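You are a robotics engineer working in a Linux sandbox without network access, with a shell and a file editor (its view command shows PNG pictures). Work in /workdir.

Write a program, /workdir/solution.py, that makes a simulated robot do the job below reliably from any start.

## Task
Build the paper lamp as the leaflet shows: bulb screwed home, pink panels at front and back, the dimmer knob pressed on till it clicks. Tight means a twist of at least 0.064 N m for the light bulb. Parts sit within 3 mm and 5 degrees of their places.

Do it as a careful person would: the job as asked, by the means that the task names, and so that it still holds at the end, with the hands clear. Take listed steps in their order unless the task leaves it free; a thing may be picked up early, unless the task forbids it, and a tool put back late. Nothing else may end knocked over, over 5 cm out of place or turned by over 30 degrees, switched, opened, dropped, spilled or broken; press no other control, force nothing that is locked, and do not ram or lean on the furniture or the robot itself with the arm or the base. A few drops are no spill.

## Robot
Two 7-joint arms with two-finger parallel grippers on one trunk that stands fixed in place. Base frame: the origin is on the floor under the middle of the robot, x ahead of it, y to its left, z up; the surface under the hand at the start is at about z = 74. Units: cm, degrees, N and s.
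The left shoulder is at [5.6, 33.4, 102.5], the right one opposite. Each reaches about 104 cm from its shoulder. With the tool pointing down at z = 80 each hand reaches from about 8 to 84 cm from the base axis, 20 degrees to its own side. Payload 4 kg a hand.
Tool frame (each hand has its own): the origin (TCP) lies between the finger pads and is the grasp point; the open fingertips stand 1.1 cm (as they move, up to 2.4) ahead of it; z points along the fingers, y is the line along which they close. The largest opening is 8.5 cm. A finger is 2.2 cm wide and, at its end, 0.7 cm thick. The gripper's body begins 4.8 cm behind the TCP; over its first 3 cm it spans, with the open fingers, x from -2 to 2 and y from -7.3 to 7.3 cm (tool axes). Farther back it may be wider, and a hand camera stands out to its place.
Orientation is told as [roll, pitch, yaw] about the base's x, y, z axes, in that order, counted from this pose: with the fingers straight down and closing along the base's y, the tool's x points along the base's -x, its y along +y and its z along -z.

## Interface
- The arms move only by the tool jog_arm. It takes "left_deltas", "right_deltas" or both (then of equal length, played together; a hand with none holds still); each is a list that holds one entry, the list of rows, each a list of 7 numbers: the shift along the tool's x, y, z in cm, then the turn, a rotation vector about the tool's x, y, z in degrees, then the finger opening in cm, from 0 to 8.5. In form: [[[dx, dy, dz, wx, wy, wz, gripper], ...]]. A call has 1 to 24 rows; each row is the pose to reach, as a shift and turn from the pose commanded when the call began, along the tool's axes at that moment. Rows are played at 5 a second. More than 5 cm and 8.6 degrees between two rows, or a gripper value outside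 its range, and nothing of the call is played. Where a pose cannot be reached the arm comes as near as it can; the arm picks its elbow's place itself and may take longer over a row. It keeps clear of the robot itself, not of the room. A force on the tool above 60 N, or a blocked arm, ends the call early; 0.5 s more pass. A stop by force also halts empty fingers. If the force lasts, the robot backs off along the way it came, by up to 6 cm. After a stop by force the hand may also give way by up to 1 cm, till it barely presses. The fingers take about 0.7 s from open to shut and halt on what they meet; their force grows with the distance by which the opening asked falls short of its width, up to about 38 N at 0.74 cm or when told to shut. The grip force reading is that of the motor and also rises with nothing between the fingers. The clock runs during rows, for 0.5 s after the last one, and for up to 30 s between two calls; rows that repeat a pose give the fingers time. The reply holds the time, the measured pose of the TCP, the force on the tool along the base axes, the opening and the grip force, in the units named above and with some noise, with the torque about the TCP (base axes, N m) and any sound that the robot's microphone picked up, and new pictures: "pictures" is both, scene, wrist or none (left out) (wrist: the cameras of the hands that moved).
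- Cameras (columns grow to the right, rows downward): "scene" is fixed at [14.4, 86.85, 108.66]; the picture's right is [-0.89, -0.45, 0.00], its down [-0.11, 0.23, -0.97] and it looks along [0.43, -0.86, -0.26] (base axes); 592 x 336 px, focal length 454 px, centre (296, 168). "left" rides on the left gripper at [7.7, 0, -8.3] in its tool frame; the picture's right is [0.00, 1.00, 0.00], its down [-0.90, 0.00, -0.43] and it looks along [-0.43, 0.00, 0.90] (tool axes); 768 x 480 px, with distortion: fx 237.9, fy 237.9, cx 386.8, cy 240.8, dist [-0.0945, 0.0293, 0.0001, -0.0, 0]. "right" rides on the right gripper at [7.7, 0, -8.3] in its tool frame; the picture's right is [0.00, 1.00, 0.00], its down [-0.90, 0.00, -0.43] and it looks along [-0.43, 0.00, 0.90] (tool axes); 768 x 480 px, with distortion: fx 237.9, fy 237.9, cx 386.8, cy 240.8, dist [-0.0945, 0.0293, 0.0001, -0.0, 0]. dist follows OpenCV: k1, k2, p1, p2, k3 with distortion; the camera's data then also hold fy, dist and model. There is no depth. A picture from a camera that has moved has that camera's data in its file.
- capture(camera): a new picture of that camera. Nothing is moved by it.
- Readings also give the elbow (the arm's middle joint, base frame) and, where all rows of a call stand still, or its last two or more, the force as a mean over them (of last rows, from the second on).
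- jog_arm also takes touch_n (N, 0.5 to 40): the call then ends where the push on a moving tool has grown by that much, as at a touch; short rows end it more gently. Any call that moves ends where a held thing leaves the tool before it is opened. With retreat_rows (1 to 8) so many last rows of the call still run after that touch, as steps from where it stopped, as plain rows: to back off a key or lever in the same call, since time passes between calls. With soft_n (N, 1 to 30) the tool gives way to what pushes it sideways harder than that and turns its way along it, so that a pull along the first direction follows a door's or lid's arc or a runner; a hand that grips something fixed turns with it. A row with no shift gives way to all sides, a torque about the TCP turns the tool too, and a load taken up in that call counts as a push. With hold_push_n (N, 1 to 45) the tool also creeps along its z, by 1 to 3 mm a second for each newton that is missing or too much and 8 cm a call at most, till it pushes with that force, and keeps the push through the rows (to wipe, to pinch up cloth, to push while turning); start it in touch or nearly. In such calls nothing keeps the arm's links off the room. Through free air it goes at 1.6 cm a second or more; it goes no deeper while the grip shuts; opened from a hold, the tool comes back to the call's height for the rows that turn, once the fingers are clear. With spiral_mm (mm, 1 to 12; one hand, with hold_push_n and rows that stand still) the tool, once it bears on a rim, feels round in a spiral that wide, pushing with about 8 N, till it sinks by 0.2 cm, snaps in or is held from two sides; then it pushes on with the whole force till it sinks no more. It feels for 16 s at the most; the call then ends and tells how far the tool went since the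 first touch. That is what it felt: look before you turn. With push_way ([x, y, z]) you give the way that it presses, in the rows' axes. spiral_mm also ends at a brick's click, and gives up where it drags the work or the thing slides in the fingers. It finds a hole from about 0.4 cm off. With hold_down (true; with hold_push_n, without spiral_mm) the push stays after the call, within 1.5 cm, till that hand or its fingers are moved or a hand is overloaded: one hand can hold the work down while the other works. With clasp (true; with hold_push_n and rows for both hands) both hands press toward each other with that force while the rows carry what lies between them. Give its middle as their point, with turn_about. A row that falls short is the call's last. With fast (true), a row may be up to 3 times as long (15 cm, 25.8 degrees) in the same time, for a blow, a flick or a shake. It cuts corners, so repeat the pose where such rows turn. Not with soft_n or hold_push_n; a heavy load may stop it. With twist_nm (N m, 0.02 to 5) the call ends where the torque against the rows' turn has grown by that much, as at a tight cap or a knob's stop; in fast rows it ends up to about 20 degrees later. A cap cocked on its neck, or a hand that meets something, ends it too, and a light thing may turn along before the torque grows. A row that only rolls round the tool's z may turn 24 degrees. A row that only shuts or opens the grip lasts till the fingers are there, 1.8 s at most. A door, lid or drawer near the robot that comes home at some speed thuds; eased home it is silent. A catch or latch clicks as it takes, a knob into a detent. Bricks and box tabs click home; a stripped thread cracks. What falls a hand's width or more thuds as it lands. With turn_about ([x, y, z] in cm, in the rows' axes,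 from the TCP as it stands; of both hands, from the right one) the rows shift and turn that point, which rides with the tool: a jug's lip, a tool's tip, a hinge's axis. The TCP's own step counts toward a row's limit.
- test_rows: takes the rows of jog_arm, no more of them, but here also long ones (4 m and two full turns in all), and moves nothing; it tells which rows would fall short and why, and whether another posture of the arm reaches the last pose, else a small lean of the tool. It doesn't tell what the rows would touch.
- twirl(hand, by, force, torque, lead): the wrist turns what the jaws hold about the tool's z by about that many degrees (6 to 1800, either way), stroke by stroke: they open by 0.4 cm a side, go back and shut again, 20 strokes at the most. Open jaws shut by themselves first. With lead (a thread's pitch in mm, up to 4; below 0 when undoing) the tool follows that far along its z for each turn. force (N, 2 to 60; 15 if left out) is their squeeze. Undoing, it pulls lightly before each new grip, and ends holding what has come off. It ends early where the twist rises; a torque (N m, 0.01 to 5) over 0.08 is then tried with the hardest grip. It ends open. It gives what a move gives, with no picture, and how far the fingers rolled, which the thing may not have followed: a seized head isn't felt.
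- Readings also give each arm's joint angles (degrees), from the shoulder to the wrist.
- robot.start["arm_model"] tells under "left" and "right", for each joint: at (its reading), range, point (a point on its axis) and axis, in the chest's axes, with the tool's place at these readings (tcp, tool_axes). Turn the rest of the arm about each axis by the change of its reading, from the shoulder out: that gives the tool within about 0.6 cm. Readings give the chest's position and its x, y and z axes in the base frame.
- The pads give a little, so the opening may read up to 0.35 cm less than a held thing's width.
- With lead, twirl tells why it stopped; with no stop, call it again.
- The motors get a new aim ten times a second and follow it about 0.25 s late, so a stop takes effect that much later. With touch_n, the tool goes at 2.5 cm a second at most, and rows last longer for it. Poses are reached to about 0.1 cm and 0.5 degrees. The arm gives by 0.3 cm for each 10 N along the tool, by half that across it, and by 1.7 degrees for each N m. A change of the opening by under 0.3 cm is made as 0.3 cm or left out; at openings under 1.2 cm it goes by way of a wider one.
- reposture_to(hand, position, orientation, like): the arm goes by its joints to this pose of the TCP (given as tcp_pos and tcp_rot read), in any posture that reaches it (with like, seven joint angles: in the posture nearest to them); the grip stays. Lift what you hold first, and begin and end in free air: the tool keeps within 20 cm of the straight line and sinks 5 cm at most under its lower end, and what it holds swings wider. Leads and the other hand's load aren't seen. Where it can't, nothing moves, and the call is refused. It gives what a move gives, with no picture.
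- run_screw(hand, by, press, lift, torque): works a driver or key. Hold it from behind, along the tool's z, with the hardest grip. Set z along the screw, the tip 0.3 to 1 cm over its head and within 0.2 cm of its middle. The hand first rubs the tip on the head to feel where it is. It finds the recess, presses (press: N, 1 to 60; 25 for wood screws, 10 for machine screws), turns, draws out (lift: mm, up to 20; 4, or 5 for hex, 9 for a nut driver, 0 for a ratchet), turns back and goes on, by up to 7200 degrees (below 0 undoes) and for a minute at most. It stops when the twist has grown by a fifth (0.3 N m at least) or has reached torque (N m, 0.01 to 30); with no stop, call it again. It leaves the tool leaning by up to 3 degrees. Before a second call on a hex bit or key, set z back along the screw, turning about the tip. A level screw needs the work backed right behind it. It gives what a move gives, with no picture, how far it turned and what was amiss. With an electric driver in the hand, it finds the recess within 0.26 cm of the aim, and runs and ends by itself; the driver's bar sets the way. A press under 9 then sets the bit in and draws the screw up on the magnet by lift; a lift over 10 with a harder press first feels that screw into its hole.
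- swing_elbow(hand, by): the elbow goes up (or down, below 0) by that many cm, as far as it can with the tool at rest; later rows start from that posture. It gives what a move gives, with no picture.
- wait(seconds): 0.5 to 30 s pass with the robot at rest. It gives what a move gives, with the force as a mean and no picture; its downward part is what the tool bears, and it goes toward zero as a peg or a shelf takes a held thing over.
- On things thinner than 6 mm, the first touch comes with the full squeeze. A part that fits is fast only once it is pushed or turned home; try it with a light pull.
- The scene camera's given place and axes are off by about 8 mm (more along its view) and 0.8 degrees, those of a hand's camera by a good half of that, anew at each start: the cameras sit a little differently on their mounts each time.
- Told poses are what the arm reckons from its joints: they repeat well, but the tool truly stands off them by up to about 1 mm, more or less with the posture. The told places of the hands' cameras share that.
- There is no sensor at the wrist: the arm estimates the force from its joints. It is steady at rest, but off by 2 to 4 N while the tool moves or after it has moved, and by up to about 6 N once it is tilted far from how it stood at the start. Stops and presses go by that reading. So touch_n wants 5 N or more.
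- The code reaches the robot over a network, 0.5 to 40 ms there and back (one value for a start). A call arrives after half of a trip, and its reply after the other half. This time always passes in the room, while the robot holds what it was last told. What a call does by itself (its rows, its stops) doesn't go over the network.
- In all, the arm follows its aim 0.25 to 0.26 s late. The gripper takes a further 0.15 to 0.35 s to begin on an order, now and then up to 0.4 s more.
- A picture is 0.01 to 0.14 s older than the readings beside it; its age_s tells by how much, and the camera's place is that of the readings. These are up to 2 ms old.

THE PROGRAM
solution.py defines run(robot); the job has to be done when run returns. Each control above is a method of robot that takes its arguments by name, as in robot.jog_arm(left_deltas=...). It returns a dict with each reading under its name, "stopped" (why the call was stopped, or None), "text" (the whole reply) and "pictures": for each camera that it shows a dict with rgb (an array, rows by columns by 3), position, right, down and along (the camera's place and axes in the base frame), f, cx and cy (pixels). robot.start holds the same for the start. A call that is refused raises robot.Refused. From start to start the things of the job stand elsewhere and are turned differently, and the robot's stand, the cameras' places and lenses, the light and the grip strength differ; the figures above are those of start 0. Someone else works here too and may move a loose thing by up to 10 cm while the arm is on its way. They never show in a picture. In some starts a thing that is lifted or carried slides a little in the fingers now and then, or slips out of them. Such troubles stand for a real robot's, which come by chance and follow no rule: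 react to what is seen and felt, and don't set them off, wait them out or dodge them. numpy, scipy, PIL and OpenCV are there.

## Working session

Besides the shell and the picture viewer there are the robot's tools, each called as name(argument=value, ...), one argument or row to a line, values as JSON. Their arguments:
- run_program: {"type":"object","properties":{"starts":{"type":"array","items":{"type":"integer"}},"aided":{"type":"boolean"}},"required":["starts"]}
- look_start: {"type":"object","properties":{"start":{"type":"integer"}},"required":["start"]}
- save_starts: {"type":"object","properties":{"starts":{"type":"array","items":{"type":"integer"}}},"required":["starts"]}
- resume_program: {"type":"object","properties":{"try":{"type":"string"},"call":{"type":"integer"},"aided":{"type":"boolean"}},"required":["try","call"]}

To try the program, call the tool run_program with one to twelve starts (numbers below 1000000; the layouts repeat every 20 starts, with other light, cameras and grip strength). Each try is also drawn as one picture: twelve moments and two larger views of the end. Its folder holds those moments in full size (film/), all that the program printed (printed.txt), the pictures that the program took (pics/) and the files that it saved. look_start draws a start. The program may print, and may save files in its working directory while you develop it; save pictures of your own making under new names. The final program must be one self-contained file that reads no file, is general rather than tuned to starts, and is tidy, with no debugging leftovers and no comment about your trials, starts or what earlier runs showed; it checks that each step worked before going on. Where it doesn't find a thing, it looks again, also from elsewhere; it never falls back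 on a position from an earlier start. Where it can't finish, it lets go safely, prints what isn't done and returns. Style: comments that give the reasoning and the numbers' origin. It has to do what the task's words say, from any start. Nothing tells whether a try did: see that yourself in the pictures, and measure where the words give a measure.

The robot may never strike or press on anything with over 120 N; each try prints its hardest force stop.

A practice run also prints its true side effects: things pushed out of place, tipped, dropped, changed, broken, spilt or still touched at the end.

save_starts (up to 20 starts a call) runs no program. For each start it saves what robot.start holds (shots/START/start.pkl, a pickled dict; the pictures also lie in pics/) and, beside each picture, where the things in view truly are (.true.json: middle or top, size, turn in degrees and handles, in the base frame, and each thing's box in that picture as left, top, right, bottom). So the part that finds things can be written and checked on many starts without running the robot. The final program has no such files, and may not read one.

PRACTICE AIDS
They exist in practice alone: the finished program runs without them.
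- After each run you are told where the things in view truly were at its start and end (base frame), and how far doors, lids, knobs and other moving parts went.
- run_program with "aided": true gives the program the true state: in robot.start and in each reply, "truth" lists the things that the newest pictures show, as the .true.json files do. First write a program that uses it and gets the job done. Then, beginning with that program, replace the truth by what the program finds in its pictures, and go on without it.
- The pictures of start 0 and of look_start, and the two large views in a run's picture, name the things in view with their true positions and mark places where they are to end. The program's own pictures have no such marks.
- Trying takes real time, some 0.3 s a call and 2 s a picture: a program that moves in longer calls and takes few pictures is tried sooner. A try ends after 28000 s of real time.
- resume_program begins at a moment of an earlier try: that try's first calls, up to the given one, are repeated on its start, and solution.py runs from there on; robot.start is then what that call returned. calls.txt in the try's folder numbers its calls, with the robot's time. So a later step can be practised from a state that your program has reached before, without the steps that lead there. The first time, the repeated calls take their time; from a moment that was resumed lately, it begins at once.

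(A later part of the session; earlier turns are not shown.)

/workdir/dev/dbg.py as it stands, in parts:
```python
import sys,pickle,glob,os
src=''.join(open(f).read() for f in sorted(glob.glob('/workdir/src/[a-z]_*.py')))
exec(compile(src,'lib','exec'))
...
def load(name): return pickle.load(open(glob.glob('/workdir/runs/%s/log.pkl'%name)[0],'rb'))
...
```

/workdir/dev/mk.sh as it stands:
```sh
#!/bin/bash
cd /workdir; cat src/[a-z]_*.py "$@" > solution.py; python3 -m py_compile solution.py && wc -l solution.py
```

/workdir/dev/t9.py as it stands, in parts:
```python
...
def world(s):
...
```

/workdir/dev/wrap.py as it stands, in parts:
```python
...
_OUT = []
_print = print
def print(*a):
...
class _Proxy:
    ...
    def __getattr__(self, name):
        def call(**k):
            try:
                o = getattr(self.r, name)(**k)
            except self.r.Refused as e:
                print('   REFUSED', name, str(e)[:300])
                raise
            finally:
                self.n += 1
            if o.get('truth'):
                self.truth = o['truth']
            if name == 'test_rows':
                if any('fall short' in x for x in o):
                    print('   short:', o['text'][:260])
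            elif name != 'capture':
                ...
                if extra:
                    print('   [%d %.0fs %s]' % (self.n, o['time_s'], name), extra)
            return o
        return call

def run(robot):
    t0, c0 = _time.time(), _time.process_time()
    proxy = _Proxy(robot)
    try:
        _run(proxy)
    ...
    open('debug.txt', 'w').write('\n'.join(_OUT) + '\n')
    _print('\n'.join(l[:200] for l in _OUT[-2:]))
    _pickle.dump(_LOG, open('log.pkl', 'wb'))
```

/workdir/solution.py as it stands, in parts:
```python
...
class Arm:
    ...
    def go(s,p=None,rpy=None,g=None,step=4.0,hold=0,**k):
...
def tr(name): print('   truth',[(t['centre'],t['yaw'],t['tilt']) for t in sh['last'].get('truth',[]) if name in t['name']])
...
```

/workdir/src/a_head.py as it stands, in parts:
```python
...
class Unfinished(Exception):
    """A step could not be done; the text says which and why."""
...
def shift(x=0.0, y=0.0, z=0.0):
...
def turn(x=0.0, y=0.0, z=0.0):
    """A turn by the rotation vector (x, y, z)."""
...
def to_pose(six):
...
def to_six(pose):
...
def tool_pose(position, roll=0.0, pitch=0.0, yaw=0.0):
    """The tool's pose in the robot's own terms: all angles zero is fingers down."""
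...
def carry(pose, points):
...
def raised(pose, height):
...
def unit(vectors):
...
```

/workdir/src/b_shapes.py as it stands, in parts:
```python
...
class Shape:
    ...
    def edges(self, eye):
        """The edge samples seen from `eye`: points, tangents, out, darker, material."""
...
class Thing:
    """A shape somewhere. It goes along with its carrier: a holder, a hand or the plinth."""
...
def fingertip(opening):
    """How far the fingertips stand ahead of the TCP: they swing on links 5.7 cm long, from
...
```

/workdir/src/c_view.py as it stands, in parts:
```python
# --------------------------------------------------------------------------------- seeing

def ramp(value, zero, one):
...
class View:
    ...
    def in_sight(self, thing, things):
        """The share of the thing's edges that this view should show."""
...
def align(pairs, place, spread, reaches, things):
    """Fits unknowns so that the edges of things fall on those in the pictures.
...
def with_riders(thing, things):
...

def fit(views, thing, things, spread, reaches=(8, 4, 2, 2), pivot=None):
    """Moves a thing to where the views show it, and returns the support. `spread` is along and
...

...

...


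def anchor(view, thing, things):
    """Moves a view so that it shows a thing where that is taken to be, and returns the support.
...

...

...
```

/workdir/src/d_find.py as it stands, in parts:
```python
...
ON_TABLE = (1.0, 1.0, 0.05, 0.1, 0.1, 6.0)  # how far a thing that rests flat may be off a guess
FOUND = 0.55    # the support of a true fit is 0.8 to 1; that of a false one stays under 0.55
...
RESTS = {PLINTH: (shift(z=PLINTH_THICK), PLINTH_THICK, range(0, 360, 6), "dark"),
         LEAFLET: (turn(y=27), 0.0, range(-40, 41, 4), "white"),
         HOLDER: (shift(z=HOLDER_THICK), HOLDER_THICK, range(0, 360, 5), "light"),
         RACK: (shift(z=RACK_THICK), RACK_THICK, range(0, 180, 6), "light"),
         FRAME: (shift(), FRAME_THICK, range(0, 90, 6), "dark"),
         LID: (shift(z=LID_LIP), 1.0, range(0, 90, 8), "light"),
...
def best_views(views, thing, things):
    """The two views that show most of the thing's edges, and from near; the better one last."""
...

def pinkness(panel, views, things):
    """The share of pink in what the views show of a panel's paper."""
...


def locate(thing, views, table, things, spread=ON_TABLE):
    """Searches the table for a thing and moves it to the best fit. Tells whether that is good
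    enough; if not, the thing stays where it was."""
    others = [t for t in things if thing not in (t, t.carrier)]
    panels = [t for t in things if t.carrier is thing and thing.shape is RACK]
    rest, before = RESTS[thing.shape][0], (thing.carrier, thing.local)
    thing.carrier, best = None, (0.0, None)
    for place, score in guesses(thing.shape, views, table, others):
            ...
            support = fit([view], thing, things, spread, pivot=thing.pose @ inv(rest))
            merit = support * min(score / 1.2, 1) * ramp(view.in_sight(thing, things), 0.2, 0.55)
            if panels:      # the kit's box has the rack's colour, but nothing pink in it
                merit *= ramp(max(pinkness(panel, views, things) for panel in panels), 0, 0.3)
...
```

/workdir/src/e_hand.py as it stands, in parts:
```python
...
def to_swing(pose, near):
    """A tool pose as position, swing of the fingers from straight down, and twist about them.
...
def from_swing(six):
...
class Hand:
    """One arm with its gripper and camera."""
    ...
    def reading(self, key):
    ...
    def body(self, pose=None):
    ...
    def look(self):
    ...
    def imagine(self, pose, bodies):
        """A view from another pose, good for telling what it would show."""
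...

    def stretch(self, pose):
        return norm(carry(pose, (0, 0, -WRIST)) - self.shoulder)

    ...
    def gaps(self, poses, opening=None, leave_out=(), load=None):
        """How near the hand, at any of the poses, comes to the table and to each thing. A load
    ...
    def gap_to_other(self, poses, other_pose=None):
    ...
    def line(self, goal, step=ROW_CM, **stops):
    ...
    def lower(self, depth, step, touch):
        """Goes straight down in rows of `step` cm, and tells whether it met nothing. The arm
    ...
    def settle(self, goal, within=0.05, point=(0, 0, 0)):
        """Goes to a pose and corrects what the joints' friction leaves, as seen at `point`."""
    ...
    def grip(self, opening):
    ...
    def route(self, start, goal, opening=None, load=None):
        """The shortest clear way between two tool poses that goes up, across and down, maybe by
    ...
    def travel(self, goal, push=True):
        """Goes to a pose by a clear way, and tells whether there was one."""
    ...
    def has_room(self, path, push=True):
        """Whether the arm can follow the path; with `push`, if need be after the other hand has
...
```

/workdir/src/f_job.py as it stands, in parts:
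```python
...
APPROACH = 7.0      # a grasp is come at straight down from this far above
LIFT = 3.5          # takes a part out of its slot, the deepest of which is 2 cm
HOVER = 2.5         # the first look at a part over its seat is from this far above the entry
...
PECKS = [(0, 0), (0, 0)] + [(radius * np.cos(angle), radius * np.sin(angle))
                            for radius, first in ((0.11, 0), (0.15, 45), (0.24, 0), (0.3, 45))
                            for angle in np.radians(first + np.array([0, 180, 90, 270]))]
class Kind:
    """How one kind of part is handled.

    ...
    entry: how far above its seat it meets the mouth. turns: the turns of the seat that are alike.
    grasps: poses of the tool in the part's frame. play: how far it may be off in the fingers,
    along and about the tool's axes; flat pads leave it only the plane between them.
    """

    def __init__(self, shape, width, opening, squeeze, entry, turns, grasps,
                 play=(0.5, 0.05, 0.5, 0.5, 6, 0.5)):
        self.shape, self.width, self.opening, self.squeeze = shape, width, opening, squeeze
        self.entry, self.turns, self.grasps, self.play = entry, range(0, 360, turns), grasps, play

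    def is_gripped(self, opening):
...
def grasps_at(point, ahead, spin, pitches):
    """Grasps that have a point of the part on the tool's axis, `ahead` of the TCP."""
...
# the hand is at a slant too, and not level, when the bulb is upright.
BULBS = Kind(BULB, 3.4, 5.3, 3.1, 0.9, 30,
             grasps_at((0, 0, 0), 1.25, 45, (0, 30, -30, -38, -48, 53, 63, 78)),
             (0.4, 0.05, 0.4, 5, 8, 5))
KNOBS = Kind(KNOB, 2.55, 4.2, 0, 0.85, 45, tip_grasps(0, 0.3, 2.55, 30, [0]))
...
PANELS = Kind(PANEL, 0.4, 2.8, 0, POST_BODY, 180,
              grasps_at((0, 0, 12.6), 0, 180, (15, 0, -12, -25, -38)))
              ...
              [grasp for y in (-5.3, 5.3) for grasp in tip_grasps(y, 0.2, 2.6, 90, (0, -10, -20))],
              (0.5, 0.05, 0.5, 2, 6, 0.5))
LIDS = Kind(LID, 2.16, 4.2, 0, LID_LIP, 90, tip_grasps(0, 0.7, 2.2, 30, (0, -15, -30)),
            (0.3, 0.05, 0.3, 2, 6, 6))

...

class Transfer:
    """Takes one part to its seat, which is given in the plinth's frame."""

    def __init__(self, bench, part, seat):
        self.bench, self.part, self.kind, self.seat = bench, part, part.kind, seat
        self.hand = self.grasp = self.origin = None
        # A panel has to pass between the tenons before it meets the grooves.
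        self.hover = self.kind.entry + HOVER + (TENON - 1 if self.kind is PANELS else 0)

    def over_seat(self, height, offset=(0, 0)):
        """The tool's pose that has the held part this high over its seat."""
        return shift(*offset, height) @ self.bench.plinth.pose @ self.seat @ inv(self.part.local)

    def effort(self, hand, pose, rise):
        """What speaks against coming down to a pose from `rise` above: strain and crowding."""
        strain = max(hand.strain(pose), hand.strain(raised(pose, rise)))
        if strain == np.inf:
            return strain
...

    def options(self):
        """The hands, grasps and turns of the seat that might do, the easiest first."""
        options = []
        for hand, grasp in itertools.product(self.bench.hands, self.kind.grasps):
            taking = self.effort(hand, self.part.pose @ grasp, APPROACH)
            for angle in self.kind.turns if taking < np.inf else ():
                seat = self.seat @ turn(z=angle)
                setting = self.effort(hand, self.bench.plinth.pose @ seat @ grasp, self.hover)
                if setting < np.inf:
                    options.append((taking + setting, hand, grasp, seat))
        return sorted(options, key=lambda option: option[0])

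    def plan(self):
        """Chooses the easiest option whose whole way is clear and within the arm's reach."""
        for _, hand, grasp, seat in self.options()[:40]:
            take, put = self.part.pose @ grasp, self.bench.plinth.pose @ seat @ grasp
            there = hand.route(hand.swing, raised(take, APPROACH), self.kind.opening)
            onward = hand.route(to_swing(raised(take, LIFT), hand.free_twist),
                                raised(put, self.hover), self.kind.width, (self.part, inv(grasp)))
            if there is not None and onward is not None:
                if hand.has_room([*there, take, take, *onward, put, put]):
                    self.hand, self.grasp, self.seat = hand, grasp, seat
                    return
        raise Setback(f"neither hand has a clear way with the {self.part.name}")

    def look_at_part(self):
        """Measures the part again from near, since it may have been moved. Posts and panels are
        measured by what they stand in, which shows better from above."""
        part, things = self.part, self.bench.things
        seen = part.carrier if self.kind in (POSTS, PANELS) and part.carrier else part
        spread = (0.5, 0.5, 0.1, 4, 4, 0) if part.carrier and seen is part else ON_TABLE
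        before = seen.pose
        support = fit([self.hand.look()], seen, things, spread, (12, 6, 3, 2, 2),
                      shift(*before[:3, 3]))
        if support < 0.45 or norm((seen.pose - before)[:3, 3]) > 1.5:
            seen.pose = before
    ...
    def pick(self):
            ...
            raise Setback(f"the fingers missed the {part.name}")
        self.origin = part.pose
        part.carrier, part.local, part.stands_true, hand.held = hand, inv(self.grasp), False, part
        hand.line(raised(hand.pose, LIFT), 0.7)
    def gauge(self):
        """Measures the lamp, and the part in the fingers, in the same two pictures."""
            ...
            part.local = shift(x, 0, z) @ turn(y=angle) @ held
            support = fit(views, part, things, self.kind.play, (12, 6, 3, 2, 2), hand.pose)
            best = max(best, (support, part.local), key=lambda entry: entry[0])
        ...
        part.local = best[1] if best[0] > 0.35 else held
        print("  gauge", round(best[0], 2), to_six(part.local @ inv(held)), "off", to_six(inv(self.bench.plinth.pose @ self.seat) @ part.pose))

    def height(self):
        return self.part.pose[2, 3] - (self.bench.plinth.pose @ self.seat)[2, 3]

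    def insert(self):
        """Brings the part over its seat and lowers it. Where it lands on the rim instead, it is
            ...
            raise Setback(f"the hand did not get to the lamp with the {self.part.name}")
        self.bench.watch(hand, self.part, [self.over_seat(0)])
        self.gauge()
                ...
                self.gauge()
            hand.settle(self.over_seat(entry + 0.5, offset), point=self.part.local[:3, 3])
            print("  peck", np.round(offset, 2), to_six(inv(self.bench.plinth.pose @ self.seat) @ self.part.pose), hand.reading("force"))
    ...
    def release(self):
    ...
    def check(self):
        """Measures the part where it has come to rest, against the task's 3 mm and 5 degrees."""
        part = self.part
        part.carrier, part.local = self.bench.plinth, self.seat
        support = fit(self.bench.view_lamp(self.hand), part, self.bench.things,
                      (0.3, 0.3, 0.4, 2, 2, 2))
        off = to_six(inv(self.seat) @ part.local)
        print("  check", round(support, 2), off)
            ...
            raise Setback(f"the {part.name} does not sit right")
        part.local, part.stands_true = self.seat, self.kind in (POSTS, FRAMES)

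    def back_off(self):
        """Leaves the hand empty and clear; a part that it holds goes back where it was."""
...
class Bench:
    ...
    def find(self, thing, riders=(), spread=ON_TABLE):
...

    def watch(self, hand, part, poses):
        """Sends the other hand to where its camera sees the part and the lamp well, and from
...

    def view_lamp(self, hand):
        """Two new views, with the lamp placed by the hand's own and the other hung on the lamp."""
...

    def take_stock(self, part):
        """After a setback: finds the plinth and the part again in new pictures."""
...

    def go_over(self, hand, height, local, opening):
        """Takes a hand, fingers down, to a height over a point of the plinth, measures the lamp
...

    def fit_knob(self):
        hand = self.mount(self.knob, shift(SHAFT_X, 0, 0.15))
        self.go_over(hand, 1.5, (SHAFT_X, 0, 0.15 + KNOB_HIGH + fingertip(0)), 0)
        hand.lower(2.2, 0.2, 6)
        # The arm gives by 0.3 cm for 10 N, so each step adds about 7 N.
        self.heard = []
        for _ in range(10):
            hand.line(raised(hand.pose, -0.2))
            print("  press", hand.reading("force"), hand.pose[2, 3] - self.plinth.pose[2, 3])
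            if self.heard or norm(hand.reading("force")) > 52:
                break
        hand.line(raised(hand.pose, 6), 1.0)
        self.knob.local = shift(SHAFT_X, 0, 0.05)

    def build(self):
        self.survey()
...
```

resume_program(
  try="013_start0",
  call=385,
  aided=true,
)

```text
start 0: the program ran to its end; ended at 549 s after 19 calls; force stops 0; side effects: none; picture: runs/014_start0/film.png
truly, at the start (base frame, cm): grooved post middle [70.1, 30.5, 83.2], turned -92.0 degrees; grooved post middle [69.9, 25.3, 83.2], turned -92.0 degrees; grooved post middle [69.7, 20.1, 83.2], turned -92.0 degrees; grooved post middle [69.5, 14.9, 83.2], turned -92.0 degrees; pink lamp panel middle [64.8, -29.5, 81.5], turned -7.0 degrees; white lamp panel middle [64.2, -34.5, 81.5], turned -7.0 degrees; pink lamp panel middle [63.6, -39.0, 81.5], turned -7.0 degrees; white lamp panel middle [62.9, -44.0, 81.5], turned -7.0 degrees; top frame middle [44.3, 16.4, 74.6], turned 113.0 degrees; lamp lid middle [45.6, 38.5, 75.6], turned -13.0 degrees; light bulb middle [57.0, 11.5, 75.4], turned -174.0 degrees; dimmer knob middle [61.0, -22.2, 74.8], turned -132.0 degrees; lamp plinth middle [55.9, -5.0, 76.2], turned -90.0 degrees; post holder middle [69.7, 20.0, 75.1], turned -92.0 degrees
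truly, at the end (base frame, cm): grooved post middle [52.7, 0.2, 83.6], turned 180.0 degrees; grooved post middle [52.7, -10.2, 83.6], turned -91.0 degrees; grooved post middle [63.1, 0.2, 83.6], turned 0.0 degrees; grooved post middle [63.1, -10.2, 83.6], turned -90.0 degrees; pink lamp panel middle [65.6, -29.4, 82.4], turned -8.0 degrees; white lamp panel middle [58.0, -10.2, 83.5], turned 0.0 degrees; pink lamp panel middle [63.5, -39.4, 81.5], turned -8.0 degrees; white lamp panel middle [58.0, 0.2, 83.5], turned 0.0 degrees; top frame middle [44.3, 16.4, 74.6], turned 113.0 degrees; lamp lid middle [45.6, 38.5, 75.6], turned -13.0 degrees; light bulb middle [57.9, -5.0, 79.9], turned 86.0 degrees; dimmer knob middle [48.7, -5.0, 77.6], turned -134.0 degrees; lamp plinth middle [55.9, -5.0, 76.2], turned -90.0 degrees; panel holder middle [63.8, -36.9, 75.3], turned -98.0 degrees; post holder middle [69.7, 20.0, 75.1], turned -92.0 degrees; lamp leaflet middle [90.2, -0.5, 87.3], turned -95.0 degrees
begin [ 64.75 -29.39  87.21] 0.39 33.6 [-1.6  2.1  1.4] None [([64.8, -29.4, 81.6], 1), ([63.5, -39.3, 81.5], 1), ([63.8, -36.7, 75.3], 0)]
lift [ 64.81 -29.51  88.01] 0.39 33.8 [-2.   0.  -0.3] None [([64.9, -29.5, 82.3], 0), ([63.5, -39.4, 81.5], 0), ([63.8, -36.8, 75.3], 0)]
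lift [ 64.76 -29.5   88.64] 0.39 34.4 [0.  0.1 0.2] None [([64.8, -29.5, 83.0], 0), ([63.5, -39.4, 81.5], 0), ([63.8, -36.9, 75.3], 0)]
lift [ 64.75 -29.5   89.27] 0.39 33.9 [-1.7  0.9 -0.8] None [([64.8, -29.5, 83.6], 0), ([63.5, -39.4, 81.5], 0), ([63.8, -36.9, 75.3], 0)]
lift [ 64.81 -29.44  90.03] 0.39 34.2 [-2.1 -0.3 -0.6] None [([64.9, -29.5, 84.4], 0), ([63.5, -39.4, 81.5], 0), ([63.8, -36.9, 75.3], 0)]
lift [ 64.76 -29.45  90.74] 0.39 33.3 [-0.1  0.7 -0.5] None [([64.9, -29.5, 85.1], 0), ([63.5, -39.4, 81.5], 0), ([63.8, -36.9, 75.3], 0)]
rise [ 64.79 -29.5   94.72] 0.0 1.7 [-2.1 -0.3 -0.5] None [([68.0, -30.3, 82.9], 32), ([63.5, -39.4, 81.5], 0), ([63.8, -36.9, 75.3], 0)]
rise [ 64.8  -29.49  97.08] 0.0 30.7 [-1.9  2.8  0.9] stopped in row 1 (right hand): the held thing left the tool; the commanded pose is now the measured one [([66.3, -30.1, 82.7], 20), ([63.5, -39.4, 81.5], 0), ([63.8, -36.9, 75.3], 0)]
rise [ 64.8  -29.5  101.07] 0.0 30.1 [-1.7 -0.3 -0.1] None [([65.6, -29.4, 82.4], 14), ([63.5, -39.4, 81.5], 0), ([63.8, -36.9, 75.3], 0)]
rise [ 64.8  -29.47 105.01] 0.0 30.7 [-1.1  1.5 -0.9] None [([65.6, -29.4, 82.4], 14), ([63.5, -39.4, 81.5], 0), ([63.8, -36.9, 75.3], 0)]
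```

```bash
cd /workdir && cat > dev/ed.py <<'E'
def sub(f,a,b):
    f='/workdir/src/'+f if '/' not in f else f
    s=open(f).read(); assert s.count(a)==1,(f,s.count(a),a); open(f,'w').write(s.replace(a,b))
def between(f,a,z,b):
    f='/workdir/src/'+f if '/' not in f else f
    s=open(f).read(); assert s.count(a)==1,(f,s.count(a),a); i=s.index(a); j=s.index(z,i+1) if z else len(s); open(f,'w').write(s[:i]+b+s[j:])
E
python3 - <<'E'
exec(open('/workdir/dev/ed.py').read())
between('c_view.py','def fit(views','def anchor','''def fit(views, thing, things, spread, pivot=None):
    """Moves a thing to where the views show it, and returns the support. `spread` is along and
    about the axes of `pivot`, which is the thing's own pose unless given. A narrow search is
    tried beside a wide one, which can be caught by shading or by the thing's neighbours."""
    pivot = thing.pose if pivot is None else pivot
    rest = inv(pivot) @ thing.pose
    pairs = list(itertools.product(views, with_riders(thing, things)))

    def place(six):
        thing.pose = pivot @ to_pose(six) @ rest

    fits = [(align(pairs, place, spread, reaches, things), thing.local)
            for reaches in ((4, 2, 2), (12, 6, 3, 2, 2))]
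    support, thing.local = max(fits, key=lambda entry: entry[0])
    return support


''')
sub('d_find.py','''    others = [t for t in things if thing not in (t, t.carrier)]
    panels''','''    others = [t for t in things if thing not in (t, t.carrier)]
    # What stands on the plinth hides some of its footprint and edges.
    clear = 0.6 if thing.shape is PLINTH and len(others) < len(things) - 1 else 1.0
    panels''')
sub('d_find.py','''            merit = support * min(score / 1.2, 1) * ramp(view.in_sight(thing, things), 0.2, 0.55)
''','''            merit = (support * min(score / clear / 1.2, 1)
                     * ramp(view.in_sight(thing, things) / clear, 0.2, 0.55))
''')
sub('d_find.py','''def pinkness(''','''def confirm(thing, views, things, spread=ON_TABLE):
    """Tells whether the views show a thing about where it is taken to be, and refines that."""
    before, views = thing.pose, best_views(views, thing, things)
    if min(fit([view], thing, things, spread, shift(*before[:3, 3])) for view in views) < FOUND:
        thing.pose = before
        return False
    return True


def pinkness(''')
sub('e_hand.py','''    def stretch(self, pose):''','''    def aiming(self, target, azimuth, tilt, distance, twist):
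        """The tool's pose that has the camera `distance` from a target, on the side of `azimuth`
        and `tilt` from overhead. The target then shows well clear of the fingers."""
        out = turn(z=azimuth)[:3, 0]
        pose = from_swing(np.r_[0, 0, 0, tilt * np.cross(UP, out)[:2], self.free_twist + twist])
        pose[:3, 3] = target - distance * pose[:3, 2] - pose[:3, :3] @ self.mount[:3, 3]
        return pose

    def stretch(self, pose):''')
f='f_job.py'
sub(f,'''        support = fit([self.hand.look()], seen, things, spread, (12, 6, 3, 2, 2),
                      shift(*before[:3, 3]))
''','''        support = fit([self.hand.look()], seen, things, spread, shift(*before[:3, 3]))
        print("  near", round(support, 2), to_six(inv(before) @ seen.pose))
''')
sub(f,"self.kind.play, (12, 6, 3, 2, 2), hand.pose)","self.kind.play, hand.pose)")
between(f,'class Transfer:','    def effort','''class Transfer:
    """Takes one part to a seat. That is given in the frame of `base`, or else is a place on the
    table."""

    def __init__(self, bench, part, seat, base=None):
        self.bench, self.part, self.kind = bench, part, part.kind
        self.place = Thing("seat", part.shape, seat, base)
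        self.hand = self.grasp = self.origin = None
        # A panel has to pass between the tenons before it meets the grooves.
        self.hover = self.kind.entry + HOVER + (TENON - 1 if self.kind is PANELS else 0)
        self.turns = self.kind.turns if base else [0]

    def over_seat(self, height, offset=(0, 0)):
        """The tool's pose that has the held part this high over its seat."""
        return shift(*offset, height) @ self.place.pose @ inv(self.part.local)

''')
between(f,'    def options(self):','    def look_at_part','''    def options(self):
        """The hands, grasps and turns of the seat that might do, the easiest first."""
        options = []
        for hand, grasp in itertools.product(self.bench.hands, self.kind.grasps):
            taking = self.effort(hand, self.part.pose @ grasp, APPROACH)
            for angle in self.turns if taking < np.inf else ():
                setting = self.effort(hand, self.place.pose @ turn(z=angle) @ grasp, self.hover)
                if setting < np.inf:
                    options.append((taking + setting, hand, grasp, angle))
        return sorted(options, key=lambda option: option[0])

    def plan(self, limit=np.inf):
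        """Chooses the easiest option whose whole way is clear and within the arm's reach, and
        tells whether there is one with an effort under the limit."""
        for effort, hand, grasp, angle in self.options()[:40]:
            if effort > limit:
                break
            take, put = self.part.pose @ grasp, self.place.pose @ turn(z=angle) @ grasp
            there = hand.route(hand.swing, raised(take, APPROACH), self.kind.opening)
            onward = hand.route(to_swing(raised(take, LIFT), hand.free_twist),
                                raised(put, self.hover), self.kind.width, (self.part, inv(grasp)))
            if there is not None and onward is not None:
                if hand.has_room([*there, take, take, *onward, put, put]):
                    self.hand, self.grasp = hand, grasp
                    self.place.local = self.place.local @ turn(z=angle)
                    print("  plan", round(effort, 1), hand.name, to_swing(take, hand.free_twist), to_swing(put, hand.free_twist))
                    return True
        return False

''')
s=open('/workdir/src/'+f).read()
s=s.replace("inv(self.bench.plinth.pose @ self.seat)","inv(self.place.pose)").replace("(self.bench.plinth.pose @ self.seat)[2, 3]","self.place.pose[2, 3]")
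s=s.replace("self.bench.plinth, self.seat","self.bench.plinth, self.place.local").replace("inv(self.seat) @ part.local","inv(self.place.local) @ part.local").replace("part.stands_true = self.seat,","part.stands_true = self.place.local,")
open('/workdir/src/'+f,'w').write(s)
between(f,'''        self.bench.watch(hand, self.part, [self.over_seat(0)])''','''            hand.settle(self.over_seat(entry''','''        sights = [self.bench.watch(hand, self.part, [self.over_seat(0)])]
        self.gauge()
        hand.line(self.over_seat(self.hover))
        for count, offset in enumerate(PECKS):
            if count < 2 or count % 4 == 2:
                hand.lower(self.height() - entry - 0.5, 0.3, 6)
                # The bulb's globe hides its cap from the hand's own camera, so that it takes
                # two views from the side to tell how it leans.
                if count > 1 or count == 0 and self.kind is BULBS:
                    sights.append(self.bench.watch(hand, self.part, [self.over_seat(0)], sights[-1]))
                self.gauge()
''')
between(f,'    def back_off(self):','# ------','''    def set_down(self, pose):
        """Lowers the held part to a pose until it touches, and lets go. If there is no way
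        there, it goes down where it is."""
        hand = self.hand
        if hand.travel(raised(pose, LIFT) @ inv(self.part.local)):
            hand.lower(LIFT + 0.3, 0.2, 5)
        else:
            hand.lower(hand.pose[2, 3] - self.bench.table, 0.3, 5)
        self.release()

    def back_off(self):
        """Leaves the hand empty and clear; a part that it holds goes back where it was."""
        hand = self.hand
        if hand and hand.held:
            hand.line(raised(hand.pose, 1.0))
            self.set_down(self.origin.pose)
        elif hand:
            hand.grip(self.kind.opening)
            hand.line(raised(hand.pose, 4.0), 1.5)


''')
sub(f,"self.origin = part.pose\n","self.origin = copy.copy(part)\n")
between(f,'    def watch(self','    def view_lamp','''    def look_around(self, point):
        """New views of a spot from five sides and from above. The hands stay over 20 cm from
        the table, since something there is not where it is taken to be."""
        self.views = []
        target = np.r_[point[:2], self.table + 5]
        for azimuth, tilt in ((90, 40), (135, 35), (180, 42), (180, 5), (225, 35), (270, 40)):
            options = [(hand, hand.aiming(target, azimuth, tilt, distance, twist))
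                       for hand in self.hands for distance in (34, 39) for twist in (-40, 0, 40)]
            options.sort(key=lambda option: option[0].strain(option[1]))
            for hand, pose in options:
                if hand.strain(pose) < 5 and hand.gaps([pose]).min() > 3 and hand.travel(pose):
                    hand.grip(8.5)
                    self.views.append(hand.look())
                    break

    def watch(self, hand, part, poses, taken=None):
        """Sends the other hand to where its camera sees the part and the lamp well, clear of the
        poses that the hand will take, and from another side than the hand's own camera or else a
        direction already `taken`. Gives the direction."""
        watcher, target = hand.other, part.pose[:3, 3]
        if taken is None:
            taken = unit(target - (hand.pose @ hand.mount)[:3, 3])
        watcher.grip(8.5)
        options = []
        for aim in itertools.product(range(60, 301, 20), (35, 50, 62), (25, 33), (-50, 0, 50)):
            pose = watcher.aiming(target, *aim)
            strain = watcher.strain(pose)
            if (strain < 3.5 and hand.gap_to_other([hand.pose, *poses], pose) > 5
                    and watcher.gaps([pose]).min() > 2.5):
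                view = watcher.imagine(pose, [hand.body(), watcher.body(pose)])
                options.append((0.4 * strain + aim[2] / 10 + 3 * (taken @ pose[:3, 2]) ** 2
                                - 5 * view.in_sight(part, self.things)
                                - 2 * view.in_sight(self.plinth, self.things), pose))
        for _, pose in sorted(options, key=lambda option: option[0])[:15]:
            if watcher.travel(pose, push=False):
                break
        else:
            print("  no viewpoint", len(options))
        return watcher.pose[:3, 2]

''')
between(f,'    def take_stock','    def go_over','''    def take_stock(self, part, origin):
        """After a setback: finds the part, and whatever stands about it, in new pictures."""
        self.things.remove(part)
        self.look_around(part.pose[:3, 3])
        self.things.append(part)
        for thing in (self.plinth, self.holder, self.rack):
            if not confirm(thing, self.views, self.things):
                print("  not confirmed", thing.name)
                locate(thing, self.views, self.table, self.things)
        for place in filter(None, (copy.copy(part), origin)):
            part.carrier, part.local = place.carrier, place.local
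            if confirm(part, self.views, self.things, (0.3, 0.3, 0.2, 2, 2, 2)):
                print("  confirmed", to_six(part.pose))
                return
        if part.shape not in RESTS:
            raise Unfinished(f"the {part.name} is lost")
        self.find(part)

    def lay_out(self, part, seat):
        """Moves a part that lies badly to a free place, turned so that it is easy to take to its
        seat. Gives the transfer there, planned, or None."""
        others = [thing for thing in self.things if thing is not part]
        lying = shift(*-carry(part.pose, part.shape.middle)[:2]) @ part.pose

        def crowding(spot):
            middle = np.r_[spot, self.table + 1]
            room = min(thing.shape.gap(carry(inv(thing.pose), middle)) for thing in others)
            return norm(middle - self.plinth.pose[:3, 3]) / 10 - min(room, part.shape.radius + 7)

        spots = sorted(itertools.product(range(34, 60, 3), range(-42, 43, 3)), key=crowding)
        stand_in, places = copy.copy(part), []
        self.things = others
        for spot, angle in itertools.product((spots[0], spots[6]), range(0, 360, 45)):
            stand_in.carrier, stand_in.local = None, shift(*spot) @ turn(z=angle) @ lying
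            for onward in Transfer(self, stand_in, seat, self.plinth).options()[:1]:
                for there in Transfer(self, part, stand_in.pose).options()[:1]:
                    places.append((onward[0] + there[0] / 2, stand_in.pose))
        self.things = others + [part]
        for _, place in sorted(places, key=lambda entry: entry[0])[:4]:
            transfer = Transfer(self, part, place)
            if transfer.plan():
                return transfer
        return None

    def mount(self, part, seat):
        """Sets a part into its seat, and gives the hand that did it."""
        laid_out = part.kind is not BULBS or part.carrier
        for _ in range(5):
            print("==", part.name)
            transfer = Transfer(self, part, seat, self.plinth)
            try:
                if not transfer.plan(np.inf if laid_out else 5.5):
                    laid_out, transfer = True, self.lay_out(part, seat)
                    if transfer:
                        transfer.pick()
                        transfer.set_down(transfer.place.pose)
                        self.take_stock(part, None)
                    reason = f"neither hand has a clear way with the {part.name}"
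                    continue
                transfer.pick()
                transfer.insert()
                transfer.release()
                transfer.check()
                return transfer.hand
            except Setback as setback:
                reason = str(setback)
                print(f"Setback: {reason}.")
                transfer.back_off()
                self.take_stock(part, transfer.origin)
        raise Unfinished(reason)

''')
between(f,'    def fit_knob','    def build','''    def fit_knob(self):
        self.heard = []
        hand = self.mount(self.knob, shift(SHAFT_X, 0, 0.15))
        self.go_over(hand, 1.5, (SHAFT_X, 0, 0.15 + KNOB_HIGH + fingertip(0)), 0)
        hand.lower(2.2, 0.2, 6)
        # Each step adds about 4 N; the task names 45 N at most, and the arm stops at 60 N.
        for _ in range(20):
            hand.line(raised(hand.pose, -0.2))
            if any("snap" in sound for sound in self.heard) or norm(hand.reading("force")) > 53:
                break
        print("  press", hand.reading("force"), hand.pose[2, 3] - self.plinth.pose[2, 3], self.heard)
        hand.line(raised(hand.pose, 6), 1.0)
        self.knob.local = shift(SHAFT_X, 0, 0.05)

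''')
sub('/workdir/dev/wrap.py',"""                    print('   [%d %.0fs %s]' % (self.n, o['time_s'], name), extra)""","""                    print('   [%d %.0fs %s]' % (self.n, o['time_s'], name), extra)
                    if 'left the tool' in o['text']:
                        print('   AT', o['left_tcp_pos'], o['left_opening'], o['right_tcp_pos'], o['right_opening'])""")
sub('/workdir/dev/wrap.py',"_print('\\n'.join(l[:200] for l in _OUT[-2:]))","_print('\\n'.join(l[:200] for l in [l for l in _OUT if l.startswith('Setback')] + _OUT[-2:]))")
E
dev/mk.sh dev/wrap.py && python3 -m pyflakes solution.py 2>/dev/null | head; python3 - <<'E'
import sys;sys.argv=['','[]']
exec(open('/workdir/dev/t9.py').read())
Hand.has_room=lambda s,p:True
Hand.swing=property(lambda s:to_swing(s.home,0))
for s in (2,7,15,16,17,18):
    b=world(s);t0=time.time();tr=b.lay_out(b.bulb,shift(z=5.55));print(s,to_six(tr.place.pose),time.time()-t0)
    b.bulb.pose=tr.place.pose;Transfer(b,b.bulb,shift(z=5.55),b.plinth).plan()
E
```

```text
1527 solution.py
  plan 7.4 right [ 52.72   6.63  77.    -0.     0.   142.  ] [ 43.17 -28.41  77.     0.     0.    97.  ]
2 [ 43.17 -28.41  75.75  55.8   63.07 -68.91] 5.799440383911133
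  plan 2.8 right [ 43.29 -29.33  76.59  47.64   5.85  97.  ] [48.52 -5.   83.23  0.   30.    0.  ]
  plan 5.6 left [ 50.47  19.3   76.96   8.6  -12.29  35.  ] [  34.3   -28.28   76.96  -14.77    2.6  -100.  ]
7 [ 34.25 -28.6   75.75 -53.83  64.16  66.48] 6.965788125991821
  plan 2.2 right [ 34.41 -27.69  76.59 -47.27   8.34  80.  ] [ 52.36  -0.31  83.23  15.   -25.98  30.  ]
  plan 6.1 left [ 48.21  18.11  77.     0.    -0.   -40.  ] [ 36.88 -25.58  77.    -0.    -0.   -85.  ]
15 [ 36.88 -25.58  75.75 -63.6   58.28  78.54] 6.753610134124756
  plan 2.9 right [ 36.8  -24.66  76.59 -47.82  -4.18  95.  ] [47.9  -0.62 83.23 30.   -0.   90.  ]
  plan 10.2 right [ 57.89  13.09  77.    -0.     0.   140.  ] [ 42.88 -28.58  77.    -0.    -0.   -85.  ]
16 [ 42.88 -28.58  75.75 -63.6   58.28  78.54] 4.889743804931641
  plan 2.4 right [ 42.8  -27.66  76.59 -47.82  -4.18  95.  ] [ 52.36  -0.31  83.23  15.   -25.98  30.  ]
  plan 4.7 right [ 54.2   1.1  77.   -0.    0.  135. ] [ 46.   -40.42  77.     0.     0.    90.  ]
17 [ 46.   -40.42  75.75  60.36  60.36 -74.54] 5.17284083366394
  plan 2.9 right [ 46.   -41.35  76.59  48.    -0.    90.  ] [ 53.44 -10.31  83.23  15.    25.98 -30.  ]Traceback (most recent call last):
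  File "<stdin>", line 6, in <module>
AttributeError: 'NoneType' object has no attribute 'place'
```

```bash
cd /workdir && cat >> dev/dbg.py <<'E'
def topview(things,f='/workdir/tmp/a.png',extra=()):
    im=np.full((520,900,3),255,np.uint8)
    px=lambda P:np.c_[450-P[:,1]*8,520-(P[:,0]-22)*8].astype(np.int32)
    for t in things:
        for s in t.shape.solids: cv2.polylines(im,[cv2.convexHull(px(carry(t.pose,s.corners)))],True,(0,0,0))
    for P in extra:
        for x,y,z,r in P: cv2.circle(im,tuple(map(int,px(np.array([[x,y]]))[0])),int(r*8),(0,0,255))
    return im
E
python3 - <<'E'
import sys;sys.argv=['','[]']
exec(open('/workdir/dev/t9.py').read())
b=world(18);h=b.hands[0];names=['table']+[t.name for t in b.things if t is not b.bulb]
for spin in (0,180):
  for p in (0,30,-30,-38,-48,53,63,78,90,-63,-78,-90,100):
    g=turn(z=spin)@tool_pose((0,0,0),pitch=p)@shift(z=-1.25);P=b.bulb.pose@g
    if P[2,2]>-.3: continue
    gp=h.gaps([raised(P,z) for z in (0,2,4,7)],5.3,[b.bulb]);i=np.argsort(gp)[:3]
    print(spin,p,to_swing(P,h.free_twist)[3:],round(h.strain(P),1),[(names[k],round(float(gp[k]),2)) for k in i])
cv2.imwrite('tmp/a.png',topview(b.things))
E
python3 -c "
import pickle;s=pickle.load(open('/workdir/shots/18/start.pkl','rb'));print([j['range'] for j in s['arm_model']['left']['joints']] if 'joints' in s['arm_model']['left'] else s['arm_model']['left'])"
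```

```text
0 -30 [-38.83 -28.21 126.  ] inf [('top frame', -0.16), ('table', 0.58), ('post holder', 2.21)]
0 -38 [-32.36 -23.51 126.  ] inf [('top frame', -0.07), ('table', 0.61), ('post holder', 2.2)]
0 -48 [-24.27 -17.63 126.  ] inf [('top frame', -0.19), ('table', 0.67), ('post holder', 2.19)]
0 -63 [-12.14  -8.82 126.  ] inf [('top frame', -0.35), ('table', 0.8), ('post holder', 2.12)]
0 -78 [  0.   0. 126.] inf [('top frame', -0.23), ('table', 0.97), ('post', 1.79)]
0 -90 [  9.71   7.05 126.  ] inf [('top frame', -0.08), ('table', 0.83), ('post', 0.92)]
180 30 [-38.83 -28.21 -54.  ] 1.7 [('top frame', -0.16), ('table', 0.58), ('post holder', 2.21)]
180 53 [-20.23 -14.69 -54.  ] 0.6 [('top frame', -0.25), ('table', 0.71), ('post holder', 2.19)]
180 63 [-12.14  -8.82 -54.  ] 0.4 [('top frame', -0.35), ('table', 0.8), ('post holder', 2.12)]
180 78 [ -0.  -0. -54.] 0.0 [('top frame', -0.23), ('table', 0.97), ('post holder', 1.86)]
180 90 [  9.71   7.05 -54.  ] 0.3 [('top frame', -0.08), ('table', 0.83), ('post', 1.05)]
180 100 [ 17.8   12.93 -54.  ] 0.6 [('top frame', 0.06), ('post', 0.42), ('table', 0.74)]
{'at': [-56.28, 33.43, -91.65, 91.49, 33.44, 89.57, 144.07], 'range': [[-175.0, 175.0], [-126.0, 126.0], [-175.0, 175.0], [2.0, 145.0], [-175.0, 175.0], [-117.0, 117.0], [-175.0, 175.0]], 'point': [[6.0, 33.0, -12.84], [5.55, 33.3, 0.0], [11.46, 43.29, 17.56], [17.58, 52.5, 35.46], [34.15, 39.84, 35.69], [42.72, 33.61, 35.63], [42.73, 33.59, 18.89]], 'axis': [[0.0, 0.0, -1.0], [-0.8318, 0.5551, 0.0], [0.3059, 0.4583, 0.8345], [0.4871, 0.6778, -0.5508], [0.8098, -0.5867, -0.0058], [0.5867, 0.8098, 0.0003], [0.0015, -0.0007, -1.0]], 'slides': [False, False, False, False, False, False, False], 'tcp': [42.75, 33.58, 4.68], 'tool_axes': [[-1.0, -0.0001, -0.0015], [-0.0001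, 1.0, -0.0007], [0.0015, -0.0007, -1.0]]}
```

View /workdir/tmp/a.png

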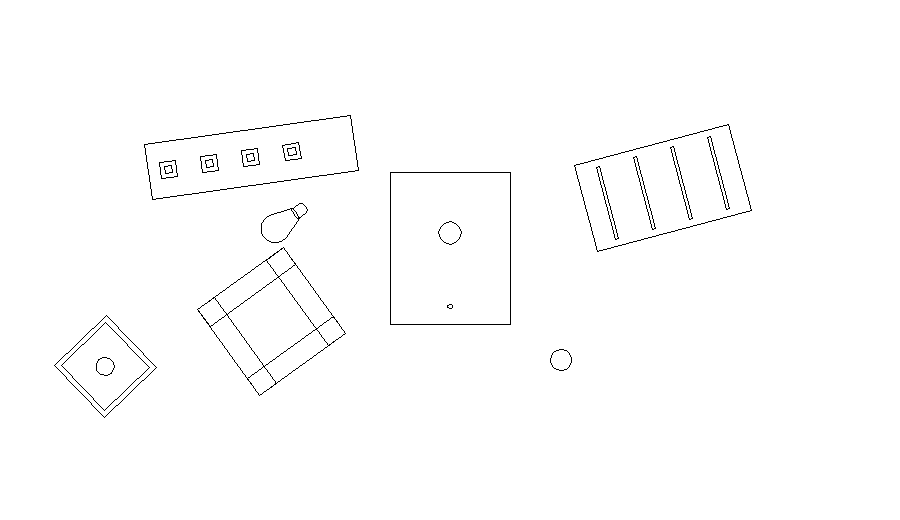

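```bash
cd /workdir && python3 - <<'E'
exec(open('/workdir/dev/ed.py').read())
f='f_job.py'
sub(f,'''    grasps: poses of the tool in the part's frame. play: how far it may be off in the fingers,
    along and about the tool's axes; flat pads leave it only the plane between them.
''','''    grasps: poses of the tool in the part's frame; makeshifts: more of them, less safe or less
    handy. play: how far it may be off in the fingers, along and about the tool's axes; flat pads
    leave it only the plane between them.
''')
sub(f,'''entry, turns, grasps,
                 play''','''entry, turns, grasps, makeshifts=(),
                 play''')
sub(f,'''        self.entry, self.turns, self.grasps, self.play = entry, range(0, 360, turns), grasps, play
''','''        self.entry, self.turns, self.play = entry, range(0, 360, turns), play
        self.grasps = [(grasp, 0) for grasp in grasps] + [(grasp, 3) for grasp in makeshifts]
''')
sub(f,'''BULBS = Kind(BULB, 3.4, 5.3, 3.1, 0.9, 30,
             grasps_at((0, 0, 0), 1.25, 45, (0, 30, -30, -38, -48, 53, 63, 78)),
             (0.4''','''BULBS = Kind(BULB, 3.4, 4.8, 3.1, 0.9, 30,
             grasps_at((0, 0, 0), 1.25, 45, (0, 30, -30, -38, -48, 53, 63, 78, -78)),
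             grasps_at((0, 0, 0), 1.8, 180, (63, 78, 90, -63, -78, -90)),
             (0.4''')
sub(f,"              (0.5, 0.05, 0.5, 2, 6, 0.5))","              play=(0.5, 0.05, 0.5, 2, 6, 0.5))")
sub(f,"            (0.3, 0.05, 0.3, 2, 6, 6))","            play=(0.3, 0.05, 0.3, 2, 6, 6))")
sub(f,"for hand, grasp in itertools.product(self.bench.hands, self.kind.grasps):\n            taking = self.effort","for hand, (grasp, risk) in itertools.product(self.bench.hands, self.kind.grasps):\n            taking = risk + self.effort")
E
dev/mk.sh dev/wrap.py; python3 - <<'E'
import sys;sys.argv=['','[]']
exec(open('/workdir/dev/t9.py').read())
Hand.has_room=lambda s,p:True
Hand.swing=property(lambda s:to_swing(s.home,0))
for s in (2,7,15,16,17,18):
    b=world(s);t0=time.time();tr=b.lay_out(b.bulb,shift(z=5.55));print(s,to_six(tr.place.pose),time.time()-t0)
E
```

```text
1530 solution.py
  plan 5.9 right [ 52.72   6.63  77.    -0.    -0.   -38.  ] [ 42.83 -25.59  77.     0.     0.    97.  ]
2 [ 42.83 -25.59  75.75 -64.89  57.41  80.13] 9.051206350326538
  plan 5.0 left [ 50.47  19.3   76.96   8.6  -12.29  35.  ] [  34.3   -28.28   76.96  -14.77    2.6  -100.  ]
7 [ 34.25 -28.6   75.75 -53.83  64.16  66.48] 8.727283239364624
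  plan 5.6 left [ 48.21  18.11  77.     0.    -0.   -40.  ] [ 36.88 -25.58  77.    -0.    -0.   -85.  ]
15 [ 36.88 -25.58  75.75 -63.6   58.28  78.54] 10.730462312698364
  plan 4.1 right [ 57.89  13.09  77.    -0.    -0.   -40.  ] [ 43.91 -22.91  77.     0.    -0.    50.  ]
16 [ 43.91 -22.91  75.75 -33.89  72.67  41.85] 8.404589891433716
  plan 4.4 right [ 54.2   1.1  77.   -0.   -0.  -45. ] [ 46.   -37.58  77.     0.     0.    90.  ]
17 [ 46.   -37.58  75.75 -60.36  60.36  74.54] 8.264650344848633
  plan 7.6 left [ 58.47  21.85  77.55  -0.    -0.   -54.  ] [  35.15    0.84   77.55   -0.     -0.   -144.  ]
18 [ 35.15   0.84  75.75 -24.45  75.25  30.19] 10.969002485275269
```

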